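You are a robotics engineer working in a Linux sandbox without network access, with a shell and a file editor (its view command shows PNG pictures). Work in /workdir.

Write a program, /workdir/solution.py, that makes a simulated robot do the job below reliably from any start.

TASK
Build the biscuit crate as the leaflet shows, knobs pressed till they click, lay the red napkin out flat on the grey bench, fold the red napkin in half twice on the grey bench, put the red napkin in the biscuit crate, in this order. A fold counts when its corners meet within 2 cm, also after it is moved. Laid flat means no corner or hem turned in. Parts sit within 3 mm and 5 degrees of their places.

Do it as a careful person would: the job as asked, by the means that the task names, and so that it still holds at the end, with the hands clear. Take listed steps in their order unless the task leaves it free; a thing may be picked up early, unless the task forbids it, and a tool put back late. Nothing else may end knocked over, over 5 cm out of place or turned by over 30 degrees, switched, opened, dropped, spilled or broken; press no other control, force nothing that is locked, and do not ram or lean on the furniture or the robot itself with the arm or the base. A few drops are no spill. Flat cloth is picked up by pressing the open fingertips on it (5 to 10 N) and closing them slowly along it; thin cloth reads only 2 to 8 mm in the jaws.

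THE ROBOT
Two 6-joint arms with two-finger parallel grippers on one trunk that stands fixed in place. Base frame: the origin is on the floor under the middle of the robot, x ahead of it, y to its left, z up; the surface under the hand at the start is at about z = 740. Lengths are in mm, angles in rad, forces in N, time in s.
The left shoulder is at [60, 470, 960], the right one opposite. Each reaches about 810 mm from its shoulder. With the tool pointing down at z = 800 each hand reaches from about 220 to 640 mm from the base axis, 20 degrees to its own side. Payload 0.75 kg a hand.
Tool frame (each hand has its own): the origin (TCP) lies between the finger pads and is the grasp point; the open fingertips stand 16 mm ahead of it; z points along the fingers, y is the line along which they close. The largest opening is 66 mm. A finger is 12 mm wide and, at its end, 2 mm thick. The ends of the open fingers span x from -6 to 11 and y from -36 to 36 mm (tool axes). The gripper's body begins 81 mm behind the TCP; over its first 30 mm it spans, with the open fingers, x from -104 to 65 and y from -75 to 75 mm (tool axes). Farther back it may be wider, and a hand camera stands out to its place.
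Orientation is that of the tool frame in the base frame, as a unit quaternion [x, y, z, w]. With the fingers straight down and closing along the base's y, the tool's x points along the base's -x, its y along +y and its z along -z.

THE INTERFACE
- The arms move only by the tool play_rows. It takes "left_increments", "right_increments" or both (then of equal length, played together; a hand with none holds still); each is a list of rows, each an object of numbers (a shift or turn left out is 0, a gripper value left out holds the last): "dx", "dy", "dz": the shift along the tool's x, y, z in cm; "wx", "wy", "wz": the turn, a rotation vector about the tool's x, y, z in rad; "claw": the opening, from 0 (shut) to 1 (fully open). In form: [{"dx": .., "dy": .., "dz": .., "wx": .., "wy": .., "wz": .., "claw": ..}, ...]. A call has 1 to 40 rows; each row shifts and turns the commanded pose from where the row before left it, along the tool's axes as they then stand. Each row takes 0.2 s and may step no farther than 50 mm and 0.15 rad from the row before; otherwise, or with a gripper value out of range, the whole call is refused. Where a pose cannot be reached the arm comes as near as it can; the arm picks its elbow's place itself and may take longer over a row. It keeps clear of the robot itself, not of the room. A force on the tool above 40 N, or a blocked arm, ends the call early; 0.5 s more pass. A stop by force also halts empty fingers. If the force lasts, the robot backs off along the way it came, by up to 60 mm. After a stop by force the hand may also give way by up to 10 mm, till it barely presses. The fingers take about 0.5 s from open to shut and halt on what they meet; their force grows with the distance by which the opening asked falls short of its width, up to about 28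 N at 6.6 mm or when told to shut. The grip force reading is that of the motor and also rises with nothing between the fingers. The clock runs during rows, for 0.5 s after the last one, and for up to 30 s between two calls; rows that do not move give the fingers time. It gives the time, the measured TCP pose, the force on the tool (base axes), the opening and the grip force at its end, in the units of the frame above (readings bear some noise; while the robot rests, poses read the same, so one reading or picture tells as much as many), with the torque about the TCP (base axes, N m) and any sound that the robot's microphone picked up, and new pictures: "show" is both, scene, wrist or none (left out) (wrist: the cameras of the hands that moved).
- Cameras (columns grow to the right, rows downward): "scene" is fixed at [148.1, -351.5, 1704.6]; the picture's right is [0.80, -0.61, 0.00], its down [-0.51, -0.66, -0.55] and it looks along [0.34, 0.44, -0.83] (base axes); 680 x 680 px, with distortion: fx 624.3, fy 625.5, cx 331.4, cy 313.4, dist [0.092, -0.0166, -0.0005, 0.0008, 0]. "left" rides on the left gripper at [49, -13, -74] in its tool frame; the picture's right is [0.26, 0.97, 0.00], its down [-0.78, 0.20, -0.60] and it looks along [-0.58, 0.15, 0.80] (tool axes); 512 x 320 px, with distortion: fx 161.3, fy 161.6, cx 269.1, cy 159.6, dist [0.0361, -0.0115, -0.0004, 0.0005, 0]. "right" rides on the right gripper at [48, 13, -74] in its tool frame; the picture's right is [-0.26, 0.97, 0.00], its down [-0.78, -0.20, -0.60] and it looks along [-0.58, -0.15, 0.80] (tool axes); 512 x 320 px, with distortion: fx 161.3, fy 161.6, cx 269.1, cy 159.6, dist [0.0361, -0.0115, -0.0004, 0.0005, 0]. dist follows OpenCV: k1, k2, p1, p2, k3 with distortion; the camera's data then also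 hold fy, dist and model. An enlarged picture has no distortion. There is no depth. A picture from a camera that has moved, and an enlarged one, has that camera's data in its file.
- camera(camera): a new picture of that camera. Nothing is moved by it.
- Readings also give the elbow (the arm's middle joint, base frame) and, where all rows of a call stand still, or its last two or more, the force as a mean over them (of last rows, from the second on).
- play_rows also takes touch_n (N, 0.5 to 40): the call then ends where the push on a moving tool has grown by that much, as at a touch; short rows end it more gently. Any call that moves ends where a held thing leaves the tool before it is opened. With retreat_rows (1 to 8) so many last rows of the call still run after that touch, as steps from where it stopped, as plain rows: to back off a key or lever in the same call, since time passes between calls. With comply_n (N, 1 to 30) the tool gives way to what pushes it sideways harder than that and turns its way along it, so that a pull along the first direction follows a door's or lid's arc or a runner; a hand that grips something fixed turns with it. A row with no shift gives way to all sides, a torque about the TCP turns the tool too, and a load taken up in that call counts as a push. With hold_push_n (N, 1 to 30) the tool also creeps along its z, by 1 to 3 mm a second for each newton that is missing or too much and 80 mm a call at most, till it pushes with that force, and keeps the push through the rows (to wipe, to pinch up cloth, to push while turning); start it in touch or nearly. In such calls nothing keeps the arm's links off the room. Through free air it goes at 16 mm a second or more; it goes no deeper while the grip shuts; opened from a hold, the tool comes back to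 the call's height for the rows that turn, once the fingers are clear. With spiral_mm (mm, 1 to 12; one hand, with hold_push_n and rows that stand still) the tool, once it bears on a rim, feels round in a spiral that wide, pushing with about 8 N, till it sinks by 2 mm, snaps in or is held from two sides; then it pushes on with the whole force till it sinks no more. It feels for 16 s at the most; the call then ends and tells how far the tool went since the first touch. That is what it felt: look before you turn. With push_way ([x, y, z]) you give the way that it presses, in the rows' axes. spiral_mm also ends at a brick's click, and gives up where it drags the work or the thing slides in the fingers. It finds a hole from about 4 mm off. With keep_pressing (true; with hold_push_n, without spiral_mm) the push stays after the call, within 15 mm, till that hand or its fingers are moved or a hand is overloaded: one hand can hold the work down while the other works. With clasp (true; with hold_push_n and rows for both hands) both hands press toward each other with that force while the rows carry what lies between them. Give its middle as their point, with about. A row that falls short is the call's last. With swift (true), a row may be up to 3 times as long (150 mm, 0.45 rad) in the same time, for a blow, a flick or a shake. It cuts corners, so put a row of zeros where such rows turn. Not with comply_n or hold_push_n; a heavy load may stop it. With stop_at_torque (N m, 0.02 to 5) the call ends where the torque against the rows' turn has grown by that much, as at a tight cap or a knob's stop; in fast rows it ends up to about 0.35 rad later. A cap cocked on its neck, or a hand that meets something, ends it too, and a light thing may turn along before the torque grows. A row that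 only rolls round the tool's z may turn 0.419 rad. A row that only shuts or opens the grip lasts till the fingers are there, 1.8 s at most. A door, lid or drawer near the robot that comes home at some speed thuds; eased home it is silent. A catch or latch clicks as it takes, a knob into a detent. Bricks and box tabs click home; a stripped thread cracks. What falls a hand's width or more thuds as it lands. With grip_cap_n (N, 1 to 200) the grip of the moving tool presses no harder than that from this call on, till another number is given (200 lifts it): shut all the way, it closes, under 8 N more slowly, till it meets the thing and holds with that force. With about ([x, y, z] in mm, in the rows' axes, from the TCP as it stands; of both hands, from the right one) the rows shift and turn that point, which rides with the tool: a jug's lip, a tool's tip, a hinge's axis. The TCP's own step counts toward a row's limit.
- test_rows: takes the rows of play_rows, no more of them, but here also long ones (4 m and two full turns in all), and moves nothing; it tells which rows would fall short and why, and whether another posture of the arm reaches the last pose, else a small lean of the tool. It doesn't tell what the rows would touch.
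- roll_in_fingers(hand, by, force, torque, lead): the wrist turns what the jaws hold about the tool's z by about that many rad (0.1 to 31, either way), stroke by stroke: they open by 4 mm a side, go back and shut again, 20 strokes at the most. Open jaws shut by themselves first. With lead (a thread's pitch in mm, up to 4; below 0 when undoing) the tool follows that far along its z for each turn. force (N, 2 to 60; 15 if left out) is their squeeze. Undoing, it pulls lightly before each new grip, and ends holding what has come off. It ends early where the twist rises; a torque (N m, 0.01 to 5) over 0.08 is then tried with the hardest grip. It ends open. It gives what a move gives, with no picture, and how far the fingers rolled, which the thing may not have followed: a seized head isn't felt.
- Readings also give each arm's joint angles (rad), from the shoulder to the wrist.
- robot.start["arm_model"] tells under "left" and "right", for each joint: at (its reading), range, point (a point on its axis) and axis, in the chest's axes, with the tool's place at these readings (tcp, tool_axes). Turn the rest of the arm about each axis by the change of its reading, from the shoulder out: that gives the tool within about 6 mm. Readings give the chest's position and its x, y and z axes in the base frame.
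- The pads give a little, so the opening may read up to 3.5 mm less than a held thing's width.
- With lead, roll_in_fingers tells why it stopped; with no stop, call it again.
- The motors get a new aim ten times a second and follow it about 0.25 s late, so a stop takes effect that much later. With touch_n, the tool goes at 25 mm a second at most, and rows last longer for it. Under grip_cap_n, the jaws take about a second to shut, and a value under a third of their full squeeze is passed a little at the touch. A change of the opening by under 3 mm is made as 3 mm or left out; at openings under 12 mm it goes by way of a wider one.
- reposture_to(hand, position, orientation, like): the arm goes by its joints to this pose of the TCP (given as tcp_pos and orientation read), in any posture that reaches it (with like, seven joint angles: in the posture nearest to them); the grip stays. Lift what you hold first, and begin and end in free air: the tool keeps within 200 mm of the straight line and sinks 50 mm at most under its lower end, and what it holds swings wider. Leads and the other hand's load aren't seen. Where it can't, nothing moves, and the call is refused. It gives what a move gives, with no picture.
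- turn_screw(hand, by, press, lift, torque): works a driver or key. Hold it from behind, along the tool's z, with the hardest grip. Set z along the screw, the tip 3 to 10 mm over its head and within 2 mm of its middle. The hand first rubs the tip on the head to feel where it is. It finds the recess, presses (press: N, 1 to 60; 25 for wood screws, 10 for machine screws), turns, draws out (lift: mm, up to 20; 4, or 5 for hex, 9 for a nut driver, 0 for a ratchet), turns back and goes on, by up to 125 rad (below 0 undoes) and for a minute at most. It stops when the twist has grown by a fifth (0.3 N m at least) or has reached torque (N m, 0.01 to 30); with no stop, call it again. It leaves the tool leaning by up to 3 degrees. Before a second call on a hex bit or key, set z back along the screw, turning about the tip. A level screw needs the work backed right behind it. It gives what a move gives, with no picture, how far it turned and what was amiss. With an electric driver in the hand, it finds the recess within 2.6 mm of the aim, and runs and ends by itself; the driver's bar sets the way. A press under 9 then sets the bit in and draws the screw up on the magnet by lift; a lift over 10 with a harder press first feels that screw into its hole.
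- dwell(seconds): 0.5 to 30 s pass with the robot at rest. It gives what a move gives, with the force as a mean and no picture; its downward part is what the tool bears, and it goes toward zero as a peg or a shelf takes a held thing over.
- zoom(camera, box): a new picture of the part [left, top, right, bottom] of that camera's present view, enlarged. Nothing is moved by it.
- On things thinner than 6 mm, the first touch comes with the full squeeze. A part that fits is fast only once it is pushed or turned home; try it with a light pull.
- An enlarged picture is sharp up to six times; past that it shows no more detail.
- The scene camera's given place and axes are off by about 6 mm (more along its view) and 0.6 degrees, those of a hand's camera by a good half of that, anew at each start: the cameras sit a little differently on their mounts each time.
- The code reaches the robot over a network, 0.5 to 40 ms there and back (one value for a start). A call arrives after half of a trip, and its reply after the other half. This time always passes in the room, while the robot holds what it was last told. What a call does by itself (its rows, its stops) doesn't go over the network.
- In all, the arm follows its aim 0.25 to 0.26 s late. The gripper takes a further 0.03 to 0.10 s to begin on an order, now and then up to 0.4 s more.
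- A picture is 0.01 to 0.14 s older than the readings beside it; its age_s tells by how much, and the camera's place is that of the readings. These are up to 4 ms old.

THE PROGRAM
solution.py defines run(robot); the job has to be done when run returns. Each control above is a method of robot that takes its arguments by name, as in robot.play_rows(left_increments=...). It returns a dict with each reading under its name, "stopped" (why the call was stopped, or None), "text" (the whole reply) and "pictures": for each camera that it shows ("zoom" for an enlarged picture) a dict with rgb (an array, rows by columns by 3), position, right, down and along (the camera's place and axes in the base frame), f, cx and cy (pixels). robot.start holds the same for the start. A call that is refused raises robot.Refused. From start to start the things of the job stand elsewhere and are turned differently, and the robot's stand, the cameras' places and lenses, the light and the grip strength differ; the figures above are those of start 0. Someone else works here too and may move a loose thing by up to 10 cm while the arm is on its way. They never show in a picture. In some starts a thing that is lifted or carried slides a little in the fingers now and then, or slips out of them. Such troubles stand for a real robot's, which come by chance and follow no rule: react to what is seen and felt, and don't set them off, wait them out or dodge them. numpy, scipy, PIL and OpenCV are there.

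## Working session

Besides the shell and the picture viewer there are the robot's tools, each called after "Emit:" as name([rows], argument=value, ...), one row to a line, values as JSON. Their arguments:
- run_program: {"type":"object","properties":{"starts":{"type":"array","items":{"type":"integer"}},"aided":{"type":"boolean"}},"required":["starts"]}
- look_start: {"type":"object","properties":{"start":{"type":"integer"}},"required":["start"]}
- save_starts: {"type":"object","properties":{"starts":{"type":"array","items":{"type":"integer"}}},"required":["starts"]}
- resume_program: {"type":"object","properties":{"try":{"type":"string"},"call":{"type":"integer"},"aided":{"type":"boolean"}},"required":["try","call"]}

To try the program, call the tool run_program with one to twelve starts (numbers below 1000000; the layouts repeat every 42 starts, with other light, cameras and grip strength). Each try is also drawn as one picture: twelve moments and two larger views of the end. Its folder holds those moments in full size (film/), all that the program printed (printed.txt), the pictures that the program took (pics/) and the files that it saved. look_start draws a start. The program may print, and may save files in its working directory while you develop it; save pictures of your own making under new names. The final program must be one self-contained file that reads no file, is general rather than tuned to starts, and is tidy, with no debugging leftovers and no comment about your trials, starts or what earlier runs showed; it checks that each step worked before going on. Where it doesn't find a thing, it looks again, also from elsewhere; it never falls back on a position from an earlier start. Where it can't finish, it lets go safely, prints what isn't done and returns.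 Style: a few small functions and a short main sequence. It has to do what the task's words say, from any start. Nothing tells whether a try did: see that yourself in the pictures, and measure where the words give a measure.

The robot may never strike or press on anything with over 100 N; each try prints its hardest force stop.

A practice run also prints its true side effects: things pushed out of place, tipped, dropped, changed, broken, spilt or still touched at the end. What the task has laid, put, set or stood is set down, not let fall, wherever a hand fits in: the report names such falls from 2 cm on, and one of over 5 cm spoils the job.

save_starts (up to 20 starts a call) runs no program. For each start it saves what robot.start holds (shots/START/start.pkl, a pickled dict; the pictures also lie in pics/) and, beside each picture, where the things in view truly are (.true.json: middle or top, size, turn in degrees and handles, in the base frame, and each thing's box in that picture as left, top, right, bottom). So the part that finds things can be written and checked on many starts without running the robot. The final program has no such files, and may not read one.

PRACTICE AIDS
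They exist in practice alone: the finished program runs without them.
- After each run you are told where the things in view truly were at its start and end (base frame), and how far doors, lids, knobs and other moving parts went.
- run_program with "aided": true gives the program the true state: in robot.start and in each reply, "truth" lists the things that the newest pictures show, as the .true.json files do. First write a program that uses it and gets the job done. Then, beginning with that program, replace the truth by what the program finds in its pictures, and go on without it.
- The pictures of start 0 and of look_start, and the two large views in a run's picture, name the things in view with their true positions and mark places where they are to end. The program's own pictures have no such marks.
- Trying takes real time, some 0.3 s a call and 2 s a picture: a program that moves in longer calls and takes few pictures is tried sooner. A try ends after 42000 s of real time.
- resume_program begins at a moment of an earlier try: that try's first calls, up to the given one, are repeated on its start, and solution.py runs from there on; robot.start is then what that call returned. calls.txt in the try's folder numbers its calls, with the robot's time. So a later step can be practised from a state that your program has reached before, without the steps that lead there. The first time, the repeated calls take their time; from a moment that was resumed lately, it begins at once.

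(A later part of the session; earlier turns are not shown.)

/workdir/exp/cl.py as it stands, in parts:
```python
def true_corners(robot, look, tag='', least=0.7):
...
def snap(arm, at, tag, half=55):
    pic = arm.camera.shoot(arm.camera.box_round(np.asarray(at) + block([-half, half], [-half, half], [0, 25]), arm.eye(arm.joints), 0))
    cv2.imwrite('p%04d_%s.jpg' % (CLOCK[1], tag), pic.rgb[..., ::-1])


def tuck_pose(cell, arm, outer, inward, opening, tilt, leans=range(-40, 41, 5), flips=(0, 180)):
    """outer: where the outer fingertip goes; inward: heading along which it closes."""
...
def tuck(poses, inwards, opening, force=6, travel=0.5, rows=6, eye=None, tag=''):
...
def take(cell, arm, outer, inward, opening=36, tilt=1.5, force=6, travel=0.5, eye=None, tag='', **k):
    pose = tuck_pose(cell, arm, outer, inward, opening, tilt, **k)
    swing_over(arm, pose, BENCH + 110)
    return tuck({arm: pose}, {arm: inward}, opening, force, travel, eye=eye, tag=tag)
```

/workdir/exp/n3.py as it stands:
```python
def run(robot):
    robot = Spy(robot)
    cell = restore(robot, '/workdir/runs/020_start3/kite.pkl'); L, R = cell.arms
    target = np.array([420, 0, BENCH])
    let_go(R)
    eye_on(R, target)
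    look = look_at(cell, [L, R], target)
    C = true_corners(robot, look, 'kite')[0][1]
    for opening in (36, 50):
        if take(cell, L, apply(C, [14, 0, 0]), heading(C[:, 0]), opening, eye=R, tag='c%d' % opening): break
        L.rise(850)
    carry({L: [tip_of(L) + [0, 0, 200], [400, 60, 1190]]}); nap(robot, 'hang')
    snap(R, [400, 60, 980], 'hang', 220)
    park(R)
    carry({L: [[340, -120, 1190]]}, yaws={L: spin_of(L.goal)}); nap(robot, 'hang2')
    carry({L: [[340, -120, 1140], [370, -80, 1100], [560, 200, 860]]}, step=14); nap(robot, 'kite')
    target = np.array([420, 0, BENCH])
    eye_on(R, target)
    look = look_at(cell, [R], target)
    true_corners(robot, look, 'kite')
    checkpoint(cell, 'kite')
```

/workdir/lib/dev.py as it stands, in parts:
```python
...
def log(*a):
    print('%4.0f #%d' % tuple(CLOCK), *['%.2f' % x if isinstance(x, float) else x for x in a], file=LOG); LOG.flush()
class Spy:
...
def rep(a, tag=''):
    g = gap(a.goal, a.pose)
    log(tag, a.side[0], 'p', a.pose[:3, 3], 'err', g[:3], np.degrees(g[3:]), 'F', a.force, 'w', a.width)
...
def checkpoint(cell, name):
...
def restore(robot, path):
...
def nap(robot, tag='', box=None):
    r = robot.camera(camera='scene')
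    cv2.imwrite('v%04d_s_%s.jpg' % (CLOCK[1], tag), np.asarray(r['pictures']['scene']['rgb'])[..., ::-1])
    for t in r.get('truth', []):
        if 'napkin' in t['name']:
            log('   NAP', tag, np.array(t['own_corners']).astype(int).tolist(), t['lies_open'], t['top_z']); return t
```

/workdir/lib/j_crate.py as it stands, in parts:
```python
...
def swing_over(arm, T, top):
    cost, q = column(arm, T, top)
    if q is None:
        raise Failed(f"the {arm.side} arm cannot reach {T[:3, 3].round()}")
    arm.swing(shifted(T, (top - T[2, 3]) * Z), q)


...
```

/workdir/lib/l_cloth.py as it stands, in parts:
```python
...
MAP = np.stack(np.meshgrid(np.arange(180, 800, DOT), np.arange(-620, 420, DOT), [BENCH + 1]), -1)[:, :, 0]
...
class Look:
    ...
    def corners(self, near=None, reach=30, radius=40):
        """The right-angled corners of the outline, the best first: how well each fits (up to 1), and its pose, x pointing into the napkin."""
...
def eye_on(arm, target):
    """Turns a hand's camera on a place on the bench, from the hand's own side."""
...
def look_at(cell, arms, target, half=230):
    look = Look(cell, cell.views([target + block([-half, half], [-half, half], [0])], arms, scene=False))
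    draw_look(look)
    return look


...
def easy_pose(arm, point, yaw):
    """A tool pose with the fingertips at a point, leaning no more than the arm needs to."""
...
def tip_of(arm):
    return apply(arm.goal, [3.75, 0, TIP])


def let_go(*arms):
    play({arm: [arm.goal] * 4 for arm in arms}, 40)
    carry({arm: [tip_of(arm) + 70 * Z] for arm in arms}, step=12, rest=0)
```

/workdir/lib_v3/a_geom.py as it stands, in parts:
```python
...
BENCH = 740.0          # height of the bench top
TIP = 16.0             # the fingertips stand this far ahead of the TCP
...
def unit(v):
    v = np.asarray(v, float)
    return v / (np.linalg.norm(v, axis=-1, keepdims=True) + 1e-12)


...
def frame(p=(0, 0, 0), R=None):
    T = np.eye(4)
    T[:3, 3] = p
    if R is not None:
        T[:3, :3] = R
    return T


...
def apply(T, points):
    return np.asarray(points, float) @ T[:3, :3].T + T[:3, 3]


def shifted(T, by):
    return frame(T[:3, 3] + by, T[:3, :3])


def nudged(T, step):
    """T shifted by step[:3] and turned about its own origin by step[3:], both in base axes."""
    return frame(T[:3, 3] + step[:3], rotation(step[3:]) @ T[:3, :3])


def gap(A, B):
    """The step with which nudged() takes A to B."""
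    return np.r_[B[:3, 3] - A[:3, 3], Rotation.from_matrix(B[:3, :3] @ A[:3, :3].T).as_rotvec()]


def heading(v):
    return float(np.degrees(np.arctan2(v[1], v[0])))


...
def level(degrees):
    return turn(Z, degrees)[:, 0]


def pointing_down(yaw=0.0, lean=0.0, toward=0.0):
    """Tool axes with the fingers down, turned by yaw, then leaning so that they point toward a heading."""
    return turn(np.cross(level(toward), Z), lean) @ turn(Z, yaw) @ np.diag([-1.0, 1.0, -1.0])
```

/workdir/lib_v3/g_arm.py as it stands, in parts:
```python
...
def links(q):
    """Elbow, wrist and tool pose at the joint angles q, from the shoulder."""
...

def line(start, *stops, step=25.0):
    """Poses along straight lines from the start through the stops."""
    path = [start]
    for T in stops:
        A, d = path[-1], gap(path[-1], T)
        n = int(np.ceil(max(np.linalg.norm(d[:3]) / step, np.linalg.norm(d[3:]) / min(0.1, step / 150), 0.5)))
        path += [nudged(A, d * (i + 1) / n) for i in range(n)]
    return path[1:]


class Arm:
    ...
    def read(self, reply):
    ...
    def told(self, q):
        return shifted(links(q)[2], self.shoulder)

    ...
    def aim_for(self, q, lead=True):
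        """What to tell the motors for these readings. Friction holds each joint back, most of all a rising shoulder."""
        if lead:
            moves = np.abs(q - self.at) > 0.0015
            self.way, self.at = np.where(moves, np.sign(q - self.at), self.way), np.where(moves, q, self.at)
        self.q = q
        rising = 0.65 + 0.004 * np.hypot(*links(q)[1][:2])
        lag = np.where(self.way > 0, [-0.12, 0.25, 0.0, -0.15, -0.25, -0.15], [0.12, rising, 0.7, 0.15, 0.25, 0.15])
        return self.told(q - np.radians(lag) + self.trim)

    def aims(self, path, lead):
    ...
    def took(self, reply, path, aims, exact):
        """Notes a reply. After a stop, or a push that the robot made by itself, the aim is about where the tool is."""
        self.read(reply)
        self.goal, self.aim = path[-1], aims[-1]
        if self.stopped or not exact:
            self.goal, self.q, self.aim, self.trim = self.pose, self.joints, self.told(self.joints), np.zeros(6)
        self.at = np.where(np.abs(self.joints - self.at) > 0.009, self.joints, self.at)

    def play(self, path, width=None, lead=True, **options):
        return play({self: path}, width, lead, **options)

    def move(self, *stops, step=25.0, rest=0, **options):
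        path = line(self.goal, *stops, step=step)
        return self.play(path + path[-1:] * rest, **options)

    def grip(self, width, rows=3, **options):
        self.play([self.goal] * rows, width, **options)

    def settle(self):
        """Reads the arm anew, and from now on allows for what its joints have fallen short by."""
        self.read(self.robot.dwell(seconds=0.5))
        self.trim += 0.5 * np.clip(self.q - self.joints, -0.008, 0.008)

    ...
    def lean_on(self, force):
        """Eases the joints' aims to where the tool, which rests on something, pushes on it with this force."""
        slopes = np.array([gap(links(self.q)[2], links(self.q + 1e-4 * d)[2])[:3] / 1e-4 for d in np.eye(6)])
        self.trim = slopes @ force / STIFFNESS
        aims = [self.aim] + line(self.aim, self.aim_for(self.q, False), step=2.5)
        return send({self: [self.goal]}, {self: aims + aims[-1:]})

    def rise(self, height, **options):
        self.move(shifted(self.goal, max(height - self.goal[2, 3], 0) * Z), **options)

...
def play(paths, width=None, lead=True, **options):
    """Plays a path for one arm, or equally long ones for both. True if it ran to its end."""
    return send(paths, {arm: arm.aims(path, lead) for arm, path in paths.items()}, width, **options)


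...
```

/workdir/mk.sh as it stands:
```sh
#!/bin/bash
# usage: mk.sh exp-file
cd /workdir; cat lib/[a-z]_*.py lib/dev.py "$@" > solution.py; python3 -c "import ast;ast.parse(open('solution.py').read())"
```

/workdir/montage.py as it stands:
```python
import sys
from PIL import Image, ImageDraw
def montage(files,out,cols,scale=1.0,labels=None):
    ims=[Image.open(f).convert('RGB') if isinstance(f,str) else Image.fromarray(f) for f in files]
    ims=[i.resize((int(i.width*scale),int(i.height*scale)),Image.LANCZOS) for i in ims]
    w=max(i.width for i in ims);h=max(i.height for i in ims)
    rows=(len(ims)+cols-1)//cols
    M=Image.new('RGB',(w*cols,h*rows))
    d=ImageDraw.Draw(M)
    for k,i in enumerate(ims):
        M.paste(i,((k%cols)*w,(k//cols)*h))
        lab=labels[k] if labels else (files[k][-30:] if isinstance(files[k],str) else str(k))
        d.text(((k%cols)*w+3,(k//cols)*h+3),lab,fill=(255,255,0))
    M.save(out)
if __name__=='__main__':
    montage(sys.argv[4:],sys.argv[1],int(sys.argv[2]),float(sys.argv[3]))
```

Emit:
resume_program(try="020_start3", call=207, aided=true)

```text
start 3: the program ran to its end; ended at 277 s after 31 calls; force stops 0; side effects: napkin is still touched; picture: runs/021_start3/film.png
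truly, at the start (base frame, mm): crate base middle [493.0, 64.0, 779.0], turned -78.0 degrees; green fir side middle [475.0, 405.0, 773.0], turned 0.0 degrees; red star side middle [475.0, 370.0, 773.0], turned 0.0 degrees; cream arched side middle [475.0, 335.0, 784.0], turned 0.0 degrees; green fir side middle [475.0, 300.0, 773.0], turned 0.0 degrees; handle rail middle [475.0, 486.0, 781.0], turned 0.0 degrees; handle rail middle [475.0, 443.0, 781.0], turned 0.0 degrees; red corner knob middle [303.0, 489.0, 759.0], turned -78.0 degrees; red corner knob middle [277.0, 421.0, 752.0], turned 149.0 degrees; red corner knob middle [320.0, 347.0, 759.0], turned -102.0 degrees; red corner knob middle [268.0, 248.0, 750.0], turned -119.0 degrees; red napkin middle [428.0, -245.0, 756.0], its own corners [[388.0, -284.0, 741.0], [329.0, -239.0, 754.0], [415.0, -145.0, 741.0], [532.0, -329.0, 741.0]], 35% lying open; grey bench top [645.0, 30.0, 740.0], turned 90.0 degrees; biscuit crate top [493.0, 64.0, 749.0], turned -78.0 degrees; crate parts board middle [450.0, 390.0, 750.0], turned -90.0 degrees
truly, at the end (base frame, mm): crate base middle [366.0, -367.0, 779.0], turned -87.0 degrees; green fir side middle [475.0, 405.0, 773.0], turned 0.0 degrees; red star side middle [475.0, 370.0, 773.0], turned 0.0 degrees; cream arched side middle [475.0, 335.0, 784.0], turned 0.0 degrees; green fir side middle [475.0, 300.0, 773.0], turned 0.0 degrees; handle rail middle [475.0, 486.0, 781.0], turned 0.0 degrees; handle rail middle [475.0, 443.0, 781.0], turned 0.0 degrees; red corner knob middle [303.0, 489.0, 759.0], turned -78.0 degrees; red corner knob middle [277.0, 421.0, 752.0], turned 149.0 degrees; red corner knob middle [320.0, 347.0, 759.0], turned -102.0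 degrees; red corner knob middle [268.0, 248.0, 750.0], turned -119.0 degrees; red napkin middle [472.0, 83.0, 774.0], its own corners [[450.0, 57.0, 764.0], [305.0, -40.0, 750.0], [456.0, 71.0, 741.0], [566.0, 213.0, 843.0]], 38% lying open; grey bench top [645.0, 30.0, 740.0], turned 90.0 degrees; crate parts board middle [450.0, 390.0, 750.0], turned -90.0 degrees; biscuit crate leaflet middle [806.0, 117.0, 873.0], turned -82.0 degrees
```

```bash
cd /workdir; cat runs/021_start3/log.txt; python3 montage.py tmp/m.jpg 2 1 runs/021_start3/p*.jpg;  python3 montage.py tmp/m2.jpg 1 1 runs/021_start3/v*look.jpg; python3 -c "
from PIL import Image
a,b=Image.open('tmp/m.jpg'),Image.open('tmp/m2.jpg');print(a.size,b.size)
M=Image.new('RGB',(max(a.width,b.width),a.height+b.height));M.paste(a,(0,0));M.paste(b,(0,a.height));M.save('tmp/m.jpg')"
```

```text
 239 #214    NAP kite [[498, -170, 741], [447, -139, 740], [383, 77, 743], [426, 115, 741]] 0.36 782.00
 239 #214     corner 0.76 [424.5 107.5] -110.00 true 3 7.65
 239 #214     corner 0.76 [319.5  16. ] -5.00 true 2 88.08
 239 #214 tuck left 0.04 [419.7  94.3 741. ] -110.00 [-0. -0. -1.] [-0.9  0.3 -0. ]
 247 #218  touch l p [416.9  75.4 757.7] err [-0.  -0.2  4.2] [-0.2 -0.   0.1] F [-4.9  5.8 10.1] w 36.10
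 250 #220  press l p [416.8  75.6 757.7] err [-0.1 -0.  -0. ] [-0.2  0.1  0.1] F [-7.3  7.5 12.2] w 35.90
 252 #222  shut l p [415.1  65.8 757.7] err [4.3 7.1 0. ] [0.1 0.1 0.4] F [-5.2 10.5 14.4] w 4.00
 256 #225  up l p [410.   57.9 778.5] err [-0.8 -0.8  0.8] [-0.1  0.1  0.2] F [ 5.5 -5.3 -5.2] w 1.90
 261 #228    NAP hang [[394, 45, 953], [331, 31, 819], [420, 92, 915], [408, 63, 1174]] 0.14 1215.00
 265 #232    NAP hang2 [[335, -155, 956], [281, -191, 820], [355, -90, 913], [347, -123, 1167]] 0.14 1211.00
 274 #234    NAP kite [[449, 56, 764], [304, -41, 750], [457, 71, 741], [565, 213, 843]] 0.38 874.00
 276 #238    NAP kite [[450, 57, 764], [305, -40, 750], [456, 71, 741], [566, 213, 843]] 0.38 874.00
 276 #238     corner 0.89 [313.5 -48.5] 45.00 true 1 15.02
 276 #238     corner 0.86 [760.5 380.5] 180.00 true 3 276.21
 276 #238     corner 0.85 [757.5 152.5] 45.00 true 3 225.25
 276 #238     corner 0.73 [687.  248.5] 130.00 true 3 162.19
 276 #238     corner 0.71 [738.  416.5] -115.00 true 3 285.31
 276 #238 CHECKPOINT kite
(1024, 640) (1020, 680)
```

View /workdir/tmp/m.jpg

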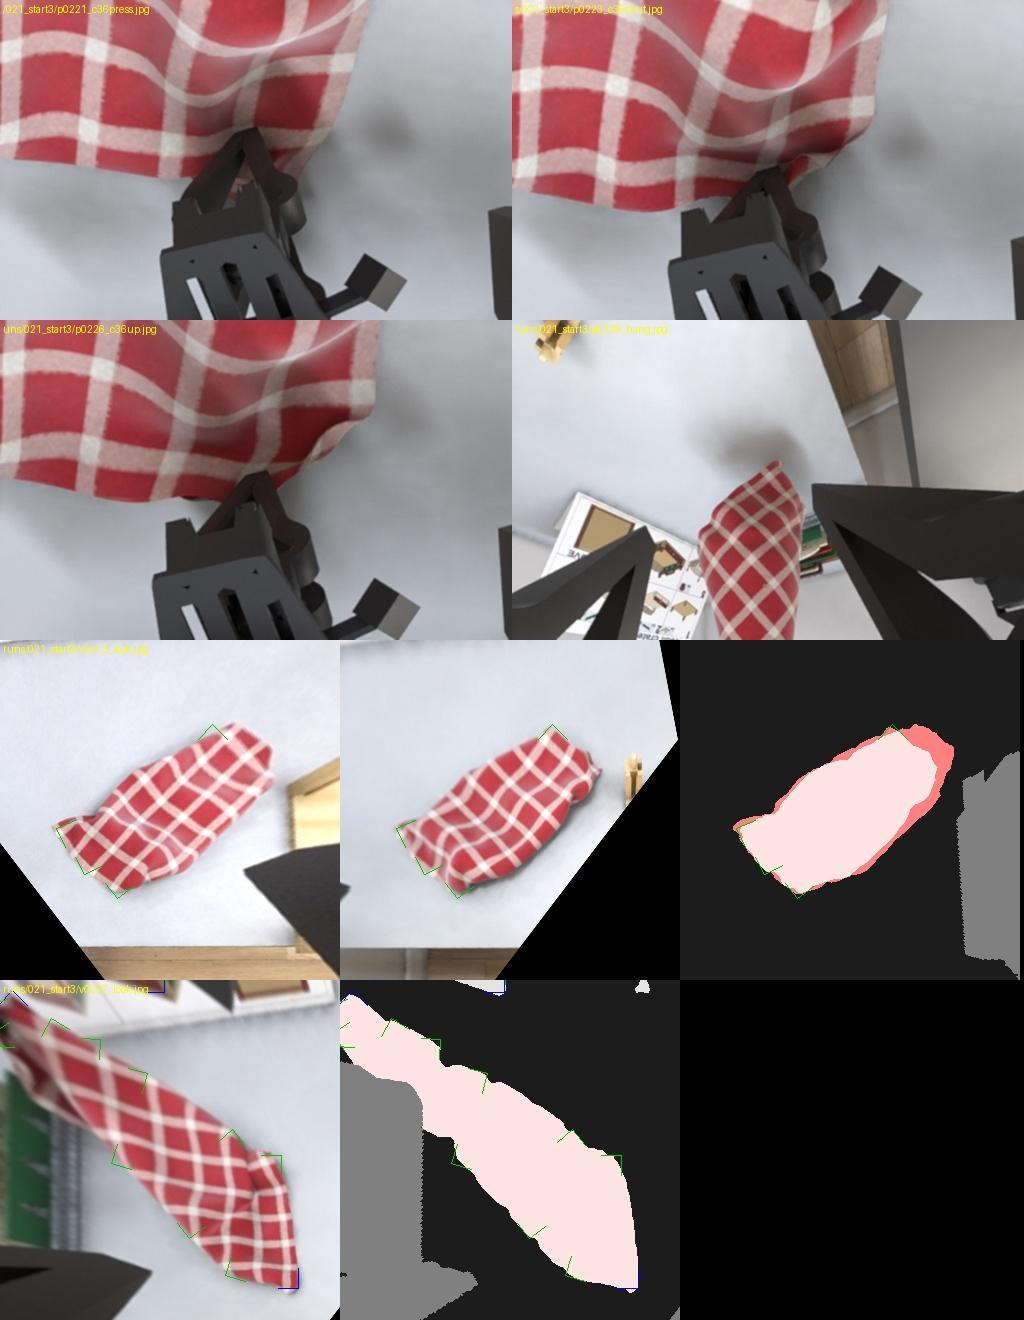

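```bash
cd /workdir; cat >> exp/cl.py <<'EOF'


def held_at(arm, point, inward, lean=None, toward=None):
    yaw = inward - 90 * arm.inner
    if lean is None:
        return easy_pose(arm, np.array(point, float), yaw)
    return frame(point, pointing_down(yaw, lean, inward if toward is None else toward)) @ frame([-3.75, 0, -TIP])


def glide(routes, step=16.0, rest=1, **options):
    paths = {arm: [arm.goal] for arm in routes}
    for poses in zip(*routes.values()):
        ends = {arm: (paths[arm][-1] @ frame([3.75, 0, TIP]), T @ frame([3.75, 0, TIP])) for arm, T in zip(routes, poses)}
        steps = {arm: gap(*pair) for arm, pair in ends.items()}
        count = 1 + int(max(max(np.linalg.norm(d[:3]) / step, np.linalg.norm(d[3:]) / 0.09) for d in steps.values()))
        for arm, d in steps.items():
            paths[arm] += [nudged(ends[arm][0], d * (i + 1) / count) @ frame([-3.75, 0, -TIP]) for i in range(count)]
    return play({arm: path[1:] + path[-1:] * rest for arm, path in paths.items()}, **options)


def outline(look):
    c = max(cv2.findContours(np.uint8(look.mask), cv2.RETR_EXTERNAL, cv2.CHAIN_APPROX_NONE)[0], key=len)[:, 0]
    return ndimage.gaussian_filter1d(MAP[c[:, 1], c[:, 0]], 2, axis=0, mode='wrap')


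def hem_point(look, tip, along=100):
    pts = outline(look)
    pts = np.roll(pts, -np.argmin(np.linalg.norm(pts - tip, axis=1)), axis=0)
    found = []
    for side, run in ((1, pts), (-1, pts[::-1])):
        far = np.linalg.norm(run - run[0], axis=1)
        a, b, c = (np.argmax(far > d) for d in (15, along, along + 50))
        d = unit(run[c] - run[a])
        bend = np.abs(np.cross(run[a:c] - run[a], d)[:, 2]).max()
        normal = np.cross(Z, unit(run[b + 12] - run[b - 12]))
        normal *= np.sign(normal @ (look.points[np.linalg.norm(look.points - run[b], axis=1) < 30].mean(0) - run[b]))
        found.append((bend, run[b], heading(normal)))
        log('  hem', found[-1])
    return min(found, key=lambda f: f[0])[1:]


def untuck(inwards, opening=36, force=4, travel=0.5, rows=6, eye=None, tag=''):
    arms = list(inwards)
    for a in arms: a.settle()
    starts = {a: shifted(a.goal, (BENCH + 1 - tip_of(a)[2]) * Z) for a in arms}
    play({a: [shifted(starts[a], h * Z) for h in (11, 8, 5, 2, -1, -4, -5, -5, -5)] for a in arms}, 0)
    for a in arms:
        a.move(shifted(a.goal, (a.pose[2, 3] - a.goal[2, 3]) * Z), lead=False)
        a.lean_on(-force * Z)
        rep(a, ' down')
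    if eye: snap(eye, tip_of(arms[0]), tag + 'down')
    starts = {a: a.goal for a in arms}
    ks = np.r_[np.linspace(1 / rows, 1, rows), 1, 1]
    play({a: [shifted(starts[a], -k * travel * opening * level(inwards[a])) for k in ks] for a in arms}, opening * ks, lead=False)
    for a in arms: rep(a, ' open')
    for a in arms: a.lean_on(0 * Z)
    play({a: [shifted(a.goal, h * Z) for h in (4, 10, 20, 35, 50, 70, 90)] for a in arms})


def note_inner(arm, inward):
    arm.inner = np.sign(arm.goal[:3, 1] @ level(inward))
EOF
cat > exp/n4.py <<'EOF'


def run(robot):
    robot = Spy(robot)
    cell = restore(robot, '/workdir/runs/021_start3/kite.pkl'); L, R = cell.arms
    note_inner(L, -110)
    target = np.array([380, 0, BENCH])
    look = look_at(cell, [R], target)
    pts = outline(look)
    tip = pts[np.argmax(pts @ level(-130))]
    P, inward = hem_point(look, tip)
    pose = tuck_pose(cell, R, P + 8 * level(inward), inward, 36, 1.5)
    swing_over(R, pose, BENCH + 110); R.grip(66, 2)
    look = look_at(cell, [R], P, 120)
    pts = outline(look)
    tip = pts[np.argmax(pts @ level(-130))]
    P, inward = hem_point(look, tip)
    pose = tuck_pose(cell, R, P + 8 * level(inward), inward, 36, 1.5)
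    if not tuck({R: pose}, {R: inward}, 36): return
    note_inner(R, inward)
    h = lambda x, z, y=132: {L: [held_at(L, [x, y, BENCH + z], -90)], R: [held_at(R, [x, -y, BENCH + z], 124)]}
    glide({L: [held_at(L, [500, 170, BENCH + 200], -110)], R: [held_at(R, [420, -30, BENCH + 200], inward)]})
    glide(h(400, 290, 120)); glide(h(290, 270)); nap(robot, 'tri_hang'); rep(L); rep(R)
    glide(h(290, 225)); glide(h(420, 130), rest=0); glide(h(570, 30)); nap(robot, 'tri'); rep(L); rep(R)
    let_go(R)
    eye_on(R, target)
    look = look_at(cell, [R], target)
    true_corners(robot, look, 'tri')
    checkpoint(cell, 'tri')
    D = min(look.corners(), key=lambda c: c[1][0, 3])[1]
    inward = heading(D[:, 0])
    if not take(cell, R, apply(D, [14, 0, 0]), inward): return
    note_inner(R, inward)
    h = lambda x, z, y=111, **k: {L: [held_at(L, [x, y, BENCH + z], -45, **k)], R: [held_at(R, [x, -y, BENCH + z], 45, **k)]}
    glide({L: [held_at(L, [560, 130, BENCH + 150], -70)], R: [held_at(R, [430, -30, BENCH + 150], 20)]})
    glide(h(520, 310, 105)); glide(h(620, 300)); nap(robot, 'sq_hang'); rep(L); rep(R)
    glide(h(620, 265)); glide(h(470, 150), rest=0); glide(h(317, 20, lean=0)); nap(robot, 'sq'); rep(L); rep(R)
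    checkpoint(cell, 'sq')
    untuck({L: -45, R: 45})
    target = np.array([430, 0, BENCH])
    eye_on(R, target); eye_on(L, target)
    look = look_at(cell, [L, R], target)
    true_corners(robot, look, 'flat')
    checkpoint(cell, 'flat')
EOF
./mk.sh exp/cl.py exp/n4.py
cat > show.py <<'EOF'
import sys, glob
from PIL import Image, ImageDraw
# show.py width file... : packs pictures in rows, scaled to a height
H=int(sys.argv[1]); W=1400
ims=[]
for f in sys.argv[2:]:
    i=Image.open(f).convert('RGB')
    if '_s_' in f: i=i.crop((130,130,600,600))
    k=min(H/i.height, W/i.width); i=i.resize((int(i.width*k),int(i.height*k)),Image.LANCZOS)
    ImageDraw.Draw(i).text((3,3),'/'.join(f.split('/')[-2:])[4:-4],fill=(0,0,255)); ims.append(i)
x=y=0; pos=[]
for i in ims:
    if x+i.width>W: x=0;y+=H
    pos.append((x,y)); x+=i.width
M=Image.new('RGB',(max(p[0]+i.width for p,i in zip(pos,ims)),y+H))
for p,i in zip(pos,ims): M.paste(i,p)
M.save('/workdir/tmp/m.jpg',quality=88); print(M.size)
EOF
```

```text
(no output)
```

Emit:
resume_program(try="021_start3", call=238, aided=true)

```text
start 3: the program ran to its end; ended at 299 s after 12 calls; force stops 0; side effects: napkin is still touched; picture: runs/022_start3/film.png
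truly, at the start (base frame, mm): crate base middle [493.0, 64.0, 779.0], turned -78.0 degrees; green fir side middle [475.0, 405.0, 773.0], turned 0.0 degrees; red star side middle [475.0, 370.0, 773.0], turned 0.0 degrees; cream arched side middle [475.0, 335.0, 784.0], turned 0.0 degrees; green fir side middle [475.0, 300.0, 773.0], turned 0.0 degrees; handle rail middle [475.0, 486.0, 781.0], turned 0.0 degrees; handle rail middle [475.0, 443.0, 781.0], turned 0.0 degrees; red corner knob middle [303.0, 489.0, 759.0], turned -78.0 degrees; red corner knob middle [277.0, 421.0, 752.0], turned 149.0 degrees; red corner knob middle [320.0, 347.0, 759.0], turned -102.0 degrees; red corner knob middle [268.0, 248.0, 750.0], turned -119.0 degrees; red napkin middle [428.0, -245.0, 756.0], its own corners [[388.0, -284.0, 741.0], [329.0, -239.0, 754.0], [415.0, -145.0, 741.0], [532.0, -329.0, 741.0]], 35% lying open; grey bench top [645.0, 30.0, 740.0], turned 90.0 degrees; biscuit crate top [493.0, 64.0, 749.0], turned -78.0 degrees; crate parts board middle [450.0, 390.0, 750.0], turned -90.0 degrees
truly, at the end (base frame, mm): crate base middle [366.0, -367.0, 779.0], turned -87.0 degrees; green fir side middle [475.0, 405.0, 773.0], turned 0.0 degrees; red star side middle [475.0, 370.0, 773.0], turned 0.0 degrees; cream arched side middle [475.0, 335.0, 784.0], turned 0.0 degrees; green fir side middle [475.0, 300.0, 773.0], turned 0.0 degrees; handle rail middle [475.0, 486.0, 781.0], turned 0.0 degrees; handle rail middle [475.0, 443.0, 781.0], turned 0.0 degrees; red corner knob middle [303.0, 489.0, 759.0], turned -78.0 degrees; red corner knob middle [277.0, 421.0, 752.0], turned 149.0 degrees; red corner knob middle [320.0, 347.0, 759.0], turned -102.0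 degrees; red corner knob middle [268.0, 248.0, 750.0], turned -119.0 degrees; red napkin middle [477.0, 93.0, 770.0], its own corners [[458.0, 69.0, 756.0], [316.0, -32.0, 748.0], [464.0, 83.0, 741.0], [567.0, 214.0, 841.0]], 36% lying open; grey bench top [645.0, 30.0, 740.0], turned 90.0 degrees; crate parts board middle [450.0, 390.0, 750.0], turned -90.0 degrees; biscuit crate leaflet middle [806.0, 117.0, 873.0], turned -82.0 degrees
```

```bash
cd /workdir; d=$(ls -d runs/* | tail -1); cat $d/log.txt; cat $d/printed.txt | tail; python3 show.py 340 $d/v*.jpg
```

```text
   0 #239   hem (np.float64(14.988476118124698), array([333.4,  52. , 741. ]), -31.20377970226833)
   0 #239   hem (np.float64(2.8736021280166053), array([415.5, -40.7, 741. ]), 97.60212447697849)
   0 #239 tuck right 0.43 [414.4 -32.7 741. ] 97.60 [ 0.2  0.  -1. ] [-1.  -0.1 -0.2]
 281 #242   hem (np.float64(9.443859997044095), array([364.8,  55. , 741. ]), -7.4144325828284074)
 281 #242   hem (np.float64(3.0485428808353348), array([454.5, -35. , 741. ]), 95.03027464491556)
 281 #242 tuck right 1.55 [453.8 -27.  741. ] 95.03 [ 0.3  0.1 -0.9] [0.9 0.1 0.3]
 290 #245  touch r p [449.9  -8.3 756.5] err [2.1 0.6 3.6] [ 0.1 -0.6  0.2] F [-7.7 -9.8  7.4] w 36.00
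 293 #247  press r p [449.9  -8.4 756.2] err [ 2.1  0.5 -0.3] [-0.  -0.5  0.4] F [-0.1  1.  11.2] w 35.90
 295 #248  shut r p [453.6   2.9 756.1] err [ 7.4 -6.2 -0.4] [-0.2 -0.4 -0.6] F [ -7.1 -14.   11.3] w 0.00
 299 #250  up r p [445.7   7.6 774. ] err [-0.5 -1.4 -2.5] [-0.3  0.1 -0.3] F [ 6.1  7.8 -6.4] w 0.00
(1360, 340)
```

View /workdir/tmp/m.jpg

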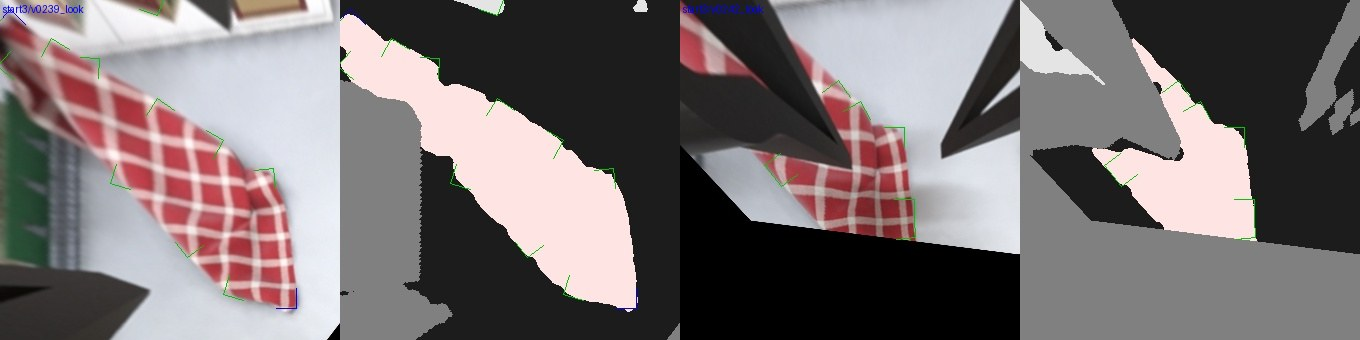

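```bash
cd /workdir; python3 - <<'EOF'
s=open('exp/n4.py').read()
a=s.index("    look = look_at(cell, [R], target)\n    pts")
b=s.index("    note_inner(R, inward)\n    h =")
s=s[:a]+'''    for opening in (36, 50, 62):
        look = look_at(cell, [R], target)
        pts = outline(look)
        tip = pts[np.argmax(pts @ level(-130))]
        P, inward = hem_point(look, tip, 90)
        if take(cell, R, P + 10 * level(inward), inward, opening, 0, 8, 0, eye=R, tag='h%d' % opening): break
        R.rise(850); eye_on(R, target)
    else: return
    gone = (opening - 36) * 0.3
'''+s[b:]
s=s.replace("y=132:", "y=132 - gone:")
s=s.replace("    if not take(cell, R, apply(D, [14, 0, 0]), inward): return\n", '''    for opening in (36, 50):
        if take(cell, R, apply(D, [16, 0, 0]), inward, opening, 0, 8, 0, eye=R, tag='d%d' % opening): break
        R.rise(850)
    else: return
''')
open('exp/n4.py','w').write(s)
EOF
./mk.sh exp/cl.py exp/n4.py
```

```text
(no output)
```

Emit:
resume_program(try="021_start3", call=238, aided=true)

```text
start 3: the program ran to its end; ended at 381 s after 67 calls; force stops 0; side effects: none; picture: runs/023_start3/film.png
truly, at the start (base frame, mm): crate base middle [493.0, 64.0, 779.0], turned -78.0 degrees; green fir side middle [475.0, 405.0, 773.0], turned 0.0 degrees; red star side middle [475.0, 370.0, 773.0], turned 0.0 degrees; cream arched side middle [475.0, 335.0, 784.0], turned 0.0 degrees; green fir side middle [475.0, 300.0, 773.0], turned 0.0 degrees; handle rail middle [475.0, 486.0, 781.0], turned 0.0 degrees; handle rail middle [475.0, 443.0, 781.0], turned 0.0 degrees; red corner knob middle [303.0, 489.0, 759.0], turned -78.0 degrees; red corner knob middle [277.0, 421.0, 752.0], turned 149.0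 degrees; red corner knob middle [320.0, 347.0, 759.0], turned -102.0 degrees; red corner knob middle [268.0, 248.0, 750.0], turned -119.0 degrees; red napkin middle [428.0, -245.0, 756.0], its own corners [[388.0, -284.0, 741.0], [329.0, -239.0, 754.0], [415.0, -145.0, 741.0], [532.0, -329.0, 741.0]], 35% lying open; grey bench top [645.0, 30.0, 740.0], turned 90.0 degrees; biscuit crate top [493.0, 64.0, 749.0], turned -78.0 degrees; crate parts board middle [450.0, 390.0, 750.0], turned -90.0 degrees
truly, at the end (base frame, mm): crate base middle [366.0, -367.0, 779.0], turned -87.0 degrees; green fir side middle [475.0, 405.0, 773.0], turned 0.0 degrees; red star side middle [475.0, 370.0, 773.0], turned 0.0 degrees; cream arched side middle [475.0, 335.0, 784.0], turned 0.0 degrees; green fir side middle [475.0, 300.0, 773.0], turned 0.0 degrees; handle rail middle [475.0, 486.0, 781.0], turned 0.0 degrees; handle rail middle [475.0, 443.0, 781.0], turned 0.0 degrees; red corner knob middle [303.0, 489.0, 759.0], turned -78.0 degrees; red corner knob middle [277.0, 421.0, 752.0], turned 149.0 degrees; red corner knob middle [320.0, 347.0, 759.0], turned -102.0 degrees; red corner knob middle [268.0, 248.0, 750.0], turned -119.0 degrees; red napkin middle [447.0, 10.0, 742.0], its own corners [[604.0, 184.0, 745.0], [569.0, -112.0, 740.0], [312.0, -152.0, 741.0], [279.0, 150.0, 741.0]], 90% lying open; grey bench top [645.0, 30.0, 740.0], turned 90.0 degrees; crate parts board middle [450.0, 390.0, 750.0], turned -90.0 degrees
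```

```bash
cd /workdir; d=$(ls -d runs/* | tail -1); cat $d/log.txt; cat $d/printed.txt | tail; python3 show.py 230 $d/p*.jpg $d/v*.jpg
```

```text
   0 #239   hem (np.float64(12.704804084314137), array([329.1,  43. , 741. ]), -25.38126222672859)
   0 #239   hem (np.float64(2.110655448837197), array([406.5, -42.3, 741. ]), 97.97919550141407)
   0 #239 tuck right 0.39 [405.1 -32.4 741. ] 97.98 [ 0.2  0.  -1. ] [-1.  -0.1 -0.2]
 285 #243  touch r p [408.9 -11.9 757.3] err [1.4 1.  3.1] [-0.  -0.2 -0.1] F [-6.2 -9.   6.8] w 36.00
 288 #245  press r p [409.1 -11.6 757.1] err [ 1.7  1.3 -0.2] [ 0.1 -0.4 -0. ] F [ 3.6  3.5 16.9] w 36.00
 290 #247    STOP play_rows stopped in row 2 (right hand): the held thing left the tool; the commanded pose is now the measured one
 294 #249  shut r p [409.1 -10.  757.8] err [0.1 1.2 0.3] [ 0.1 -0.1  0. ] F [-7.4 -9.3  5.4] w 1.60
 298 #252  up r p [411.8  -7.4 790. ] err [ 2.8  3.9 12.5] [ 0.8 -0.8  0. ] F [ 0.2 -0.3 -5.9] w 1.50
 306 #257    NAP tri_hang [[280, -50, 823], [297, -190, 948], [218, 17, 774], [285, 148, 997]] 0.26 1029.00
 306 #257  l p [ 291.4  132.3 1030. ] err [-2.4  0.3  4. ] [-0.7 -0.8 -0. ] F [  7.8 -11.    3.3] w 1.90
 306 #257  r p [ 291.9 -131.1 1036.8] err [-1.2 -1.2 10.8] [ 1.6 -1.1  0. ] F [ 7.8 10.5  3.7] w 1.50
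 313 #261    NAP tri [[409, -31, 741], [507, -167, 740], [318, 45, 741], [573, 144, 757]] 0.52 791.00
 313 #261  l p [568.1 134.3 789.5] err [-1.  -0.8  3.4] [-0.2 -0.4  0.1] F [-12.5   7.9   2.6] w 1.90
 313 #261  r p [ 570.9 -127.1  800. ] err [ 2.5  5.9 13.6] [ 1.3 -1.  -0.1] F [-6.5 -4.2  3.7] w 1.50
 319 #267    NAP tri [[409, -30, 741], [502, -162, 740], [319, 46, 741], [574, 143, 757]] 0.54 792.00
 319 #267     corner 0.87 [322.5  53.5] -30.00 true 2 8.28
 319 #267     corner 0.83 [660. 175.] -170.00 true 3 93.15
 319 #267     corner 0.81 [571.5 166. ] -50.00 true 3 28.13
 319 #267     corner 0.79 [517.5 152.5] -90.00 true 3 59.49
 319 #267     corner 0.77 [ 603. -125.] 170.00 true 1 107.57
 319 #267     corner 0.73 [ 463.5 -183.5] 60.00 true 1 44.11
 319 #267     corner 0.71 [619.5 196. ] -70.00 true 3 71.66
 319 #267 CHECKPOINT tri
 319 #267 tuck right 0.48 [336.4  45.5 741. ] -30.00 [ 0.1  0.2 -1. ] [-0.5 -0.9 -0.2]
 329 #271  touch r p [355.2  41.2 757.3] err [-0.1  0.8  3.2] [ 0.2 -0.1  0.2] F [-2.  -1.6  8.9] w 35.50
 332 #273  press r p [355.2  40.9 757.3] err [-0.1  0.6 -0.1] [ 0.2 -0.3 -0.1] F [-3.8 -5.2 15.3] w 35.40
 339 #275  shut r p [350.9  42.8 757.2] err [-4.4  2.5 -0.1] [0.2 0.1 0.2] F [-1.2  1.3 15.3] w 4.00
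 343 #278  up r p [353.6  39.3 774.8] err [-1.7 -1.1 -2.5] [-0.3  0.1 -0. ] F [ 5.6  9.1 -4.9] w 1.60
 352 #283    NAP sq_hang [[606, 163, 795], [649, -112, 759], [620, -120, 1018], [617, 111, 1023]] 0.18 1057.00
 352 #283  l p [ 609.   121.  1054.8] err [-3.1  0.6  3.9] [-0.5 -0.4  0.1] F [-11.1   5.7  -2.2] w 1.90
 352 #283  r p [ 605.8 -114.9 1044.4] err [-1.5 -0.1 -5.3] [-0.2  0.7  0.2] F [-5.5 -3.8  0. ] w 1.50
 359 #287    NAP sq [[605, 184, 744], [569, -112, 740], [309, -128, 752], [308, 120, 745]] 0.85 778.00
 359 #287  l p [320.6 111.1 779.5] err [ 1.  -2.6  3.5] [-0.4 -0.6  0.1] F [ 2.1 -0.8  4.2] w 1.90
 359 #287  r p [ 315.  -107.5  775.6] err [ 0.7  0.8 -0.4] [ 0.1 -0.1 -0.1] F [0.3 2.4 3.6] w 1.50
 359 #287 CHECKPOINT sq
 366 #292  down l p [319.1 112.4 758.4] err [-0.6 -1.2  0. ] [-0.7 -0.5  0.2] F [-0.8  0.3  5.9] w 1.90
 368 #294  down r p [ 314.4 -107.1  756.4] err [ 0.   1.3 -0.1] [ 0.2 -0.4 -0. ] F [-0.2 -1.  12.2] w 1.50
 370 #295  open l p [308.9 124.4 758. ] err [ 2.  -2.  -0.3] [-0.5 -0.4  0.6] F [ 8.9 -9.1  8.4] w 34.90
 370 #295  open r p [ 304.7 -117.4  755.9] err [ 3.   3.6 -0.5] [ 0.5 -0.5 -0.2] F [6.6 7.  9.9] w 36.40
 380 #305    NAP flat [[604, 184, 745], [569, -112, 740], [312, -152, 741], [279, 150, 741]] 0.90 762.00
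 380 #305     corner 0.93 [ 313.5 -164. ] 55.00 true 2 12.09
 380 #305     corner 0.78 [282. 148.] -35.00 true 3 3.61
 380 #305 CHECKPOINT flat
(1380, 1150)
```

View /workdir/tmp/m.jpg

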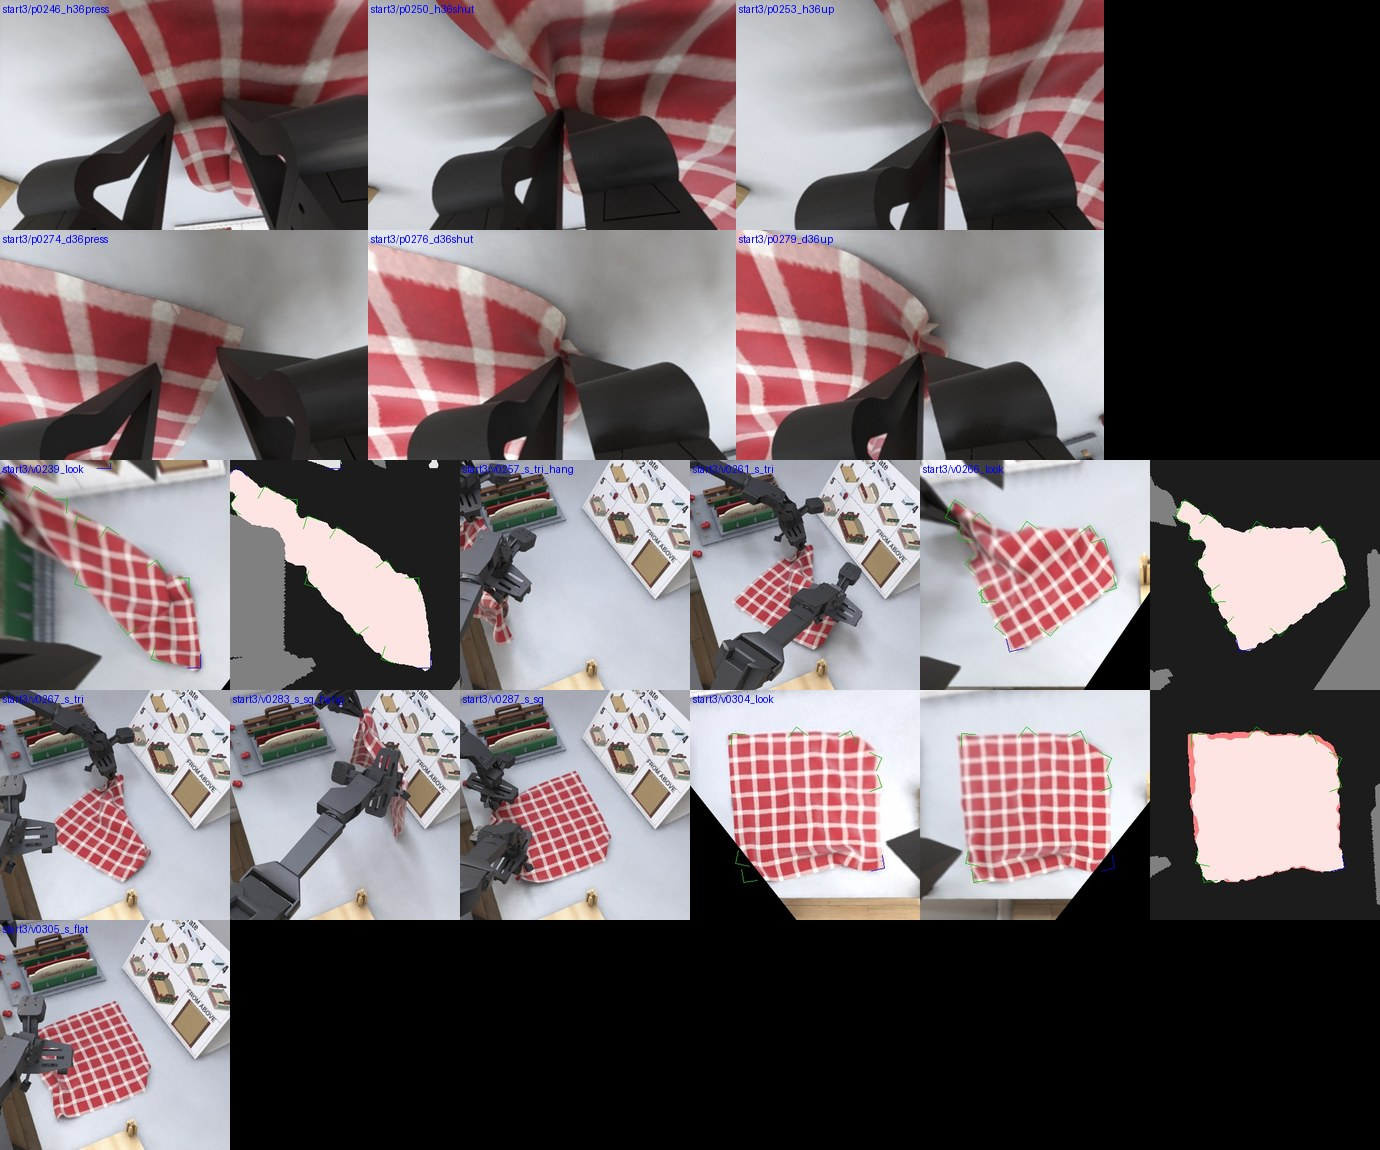

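```bash
cd /workdir; python3 - <<'EOF'
s=open('lib/g_arm.py').read()
s=s.replace('''        self.q = q
        rising = 0.65 + 0.004 * np.hypot(*links(q)[1][:2])
        lag = np.where(self.way > 0, [-0.12, 0.25, 0.0, -0.15, -0.25, -0.15], [0.12, rising, 0.7, 0.15, 0.25, 0.15])
        return self.told(q - np.radians(lag) + self.trim)
''','''        self.q = q
        return self.told(q - np.where(self.way > 0, *lags(q)) + self.trim)
''')
s=s.replace('''def line(start''','''def lags(q):
    """How far friction and weight hold each joint back while its reading rises, and while it falls."""
    lifting = 0.65 + 0.004 * np.hypot(*links(q)[1][:2])
    return np.radians([[-0.12, 0.25, 0.0, -0.15, -0.25, -0.15], [0.12, lifting, 0.7, 0.15, 0.25, 0.15]])


def line(start''')
s=s.replace("Friction holds each joint back, most of all a rising shoulder.","").replace('readings. """','readings."""')
s=s.replace("self.pose, self.joints, self.told(self.joints), np.zeros(6)","self.pose, self.joints, self.told(self.joints - lags(self.joints).mean(0)), np.zeros(6)")
open('lib/g_arm.py','w').write(s)
EOF
grep -n "hold_push_n" lib/*.py | head
cat > exp/n5.py <<'EOF'


def run(robot):
    robot = Spy(robot)
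    cell = restore(robot, '/workdir/runs/023_start3/sq.pkl'); L, R = cell.arms
    def h(x, z, y=111, c=0, **k): return {L: [held_at(L, [x, c + y, BENCH + z], -45, **k)], R: [held_at(R, [x, c - y, BENCH + z], 45, **k)]}
    def path(*stops, **k):
        stops = [h(*s) for s in stops]
        glide({a: [s[a][0] for s in stops] for a in (L, R)}, **k)
    def up(y=111, x=630):
        path((330, 150, y), (480, 320, y), (x, 315, y), step=25)
    path((290, 20), step=10); nap(robot, 'drag290')
    path((240, 20), step=10); nap(robot, 'drag240')
    up(); nap(robot, 'hang'); path((590, 270), (500, 210), (400, 120), (300, 20)); nap(robot, 'V1')
    up(117); nap(robot, 'hang117'); path((590, 270, 117), (500, 210, 117), (400, 120, 117), (300, 20, 117)); nap(robot, 'V2')
    up(); path((600, 285), (480, 230), (380, 150), (300, 20), step=45); nap(robot, 'V3fast')
    up(104); nap(robot, 'hang104'); path((590, 270, 104), (500, 210, 104), (400, 120, 104), (300, 20, 104)); nap(robot, 'V4')
EOF
./mk.sh exp/cl.py exp/n5.py
```

```text
lib/g_arm.py:230:        arm.took(reply, path, aims[arm], "hold_push_n" not in options)
```

Emit:
resume_program(try="023_start3", call=287, aided=true)

```text
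start 3: the program ran to its end; ended at 409 s after 19 calls; force stops 0; side effects: napkin is still touched; picture: runs/024_start3/film.png
truly, at the start (base frame, mm): crate base middle [493.0, 64.0, 779.0], turned -78.0 degrees; green fir side middle [475.0, 405.0, 773.0], turned 0.0 degrees; red star side middle [475.0, 370.0, 773.0], turned 0.0 degrees; cream arched side middle [475.0, 335.0, 784.0], turned 0.0 degrees; green fir side middle [475.0, 300.0, 773.0], turned 0.0 degrees; handle rail middle [475.0, 486.0, 781.0], turned 0.0 degrees; handle rail middle [475.0, 443.0, 781.0], turned 0.0 degrees; red corner knob middle [303.0, 489.0, 759.0], turned -78.0 degrees; red corner knob middle [277.0, 421.0, 752.0], turned 149.0 degrees; red corner knob middle [320.0, 347.0, 759.0], turned -102.0 degrees; red corner knob middle [268.0, 248.0, 750.0], turned -119.0 degrees; red napkin middle [428.0, -245.0, 756.0], its own corners [[388.0, -284.0, 741.0], [329.0, -239.0, 754.0], [415.0, -145.0, 741.0], [532.0, -329.0, 741.0]], 35% lying open; grey bench top [645.0, 30.0, 740.0], turned 90.0 degrees; biscuit crate top [493.0, 64.0, 749.0], turned -78.0 degrees; crate parts board middle [450.0, 390.0, 750.0], turned -90.0 degrees
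truly, at the end (base frame, mm): crate base middle [366.0, -367.0, 779.0], turned -87.0 degrees; green fir side middle [475.0, 405.0, 773.0], turned 0.0 degrees; red star side middle [475.0, 370.0, 773.0], turned 0.0 degrees; cream arched side middle [475.0, 335.0, 784.0], turned 0.0 degrees; green fir side middle [475.0, 300.0, 773.0], turned 0.0 degrees; handle rail middle [475.0, 486.0, 781.0], turned 0.0 degrees; handle rail middle [475.0, 443.0, 781.0], turned 0.0 degrees; red corner knob middle [303.0, 489.0, 759.0], turned -78.0 degrees; red napkin middle [432.0, 13.0, 746.0], its own corners [[542.0, 146.0, 740.0], [589.0, -131.0, 753.0], [288.0, -115.0, 751.0], [288.0, 114.0, 746.0]], 80% lying open; grey bench top [645.0, 30.0, 740.0], turned 90.0 degrees; crate parts board middle [450.0, 390.0, 750.0], turned -90.0 degrees
```

```bash
cd /workdir; d=$(ls -d runs/* | tail -1); cat $d/log.txt; cat $d/printed.txt | tail; python3 show.py 340 $d/v*.jpg
```

```text
 361 #289    NAP drag290 [[578, 183, 744], [543, -113, 740], [281, -126, 752], [280, 121, 745]] 0.84 777.00
 363 #291    NAP drag240 [[530, 181, 744], [492, -114, 740], [231, -127, 751], [231, 122, 744]] 0.84 777.00
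 368 #293    NAP hang [[608, 156, 818], [650, -101, 774], [631, -117, 1031], [628, 110, 1040]] 0.17 1076.00
 375 #295    NAP V1 [[586, 186, 742], [588, -138, 752], [289, -126, 753], [289, 121, 747]] 0.86 778.00
 380 #297    NAP hang117 [[612, 170, 814], [654, -104, 770], [630, -120, 1031], [627, 117, 1037]] 0.17 1073.00
 387 #299    NAP V2 [[587, 185, 742], [587, -138, 753], [289, -132, 750], [289, 127, 746]] 0.90 778.00
 397 #302    NAP V3fast [[525, 156, 740], [588, -125, 753], [289, -127, 749], [289, 120, 747]] 0.83 778.00
 402 #304    NAP hang104 [[614, 122, 815], [649, -95, 769], [633, -105, 1030], [627, 103, 1038]] 0.20 1073.00
 409 #306    NAP V4 [[542, 146, 740], [589, -131, 753], [288, -115, 751], [288, 114, 746]] 0.80 778.00
(1360, 1020)
```

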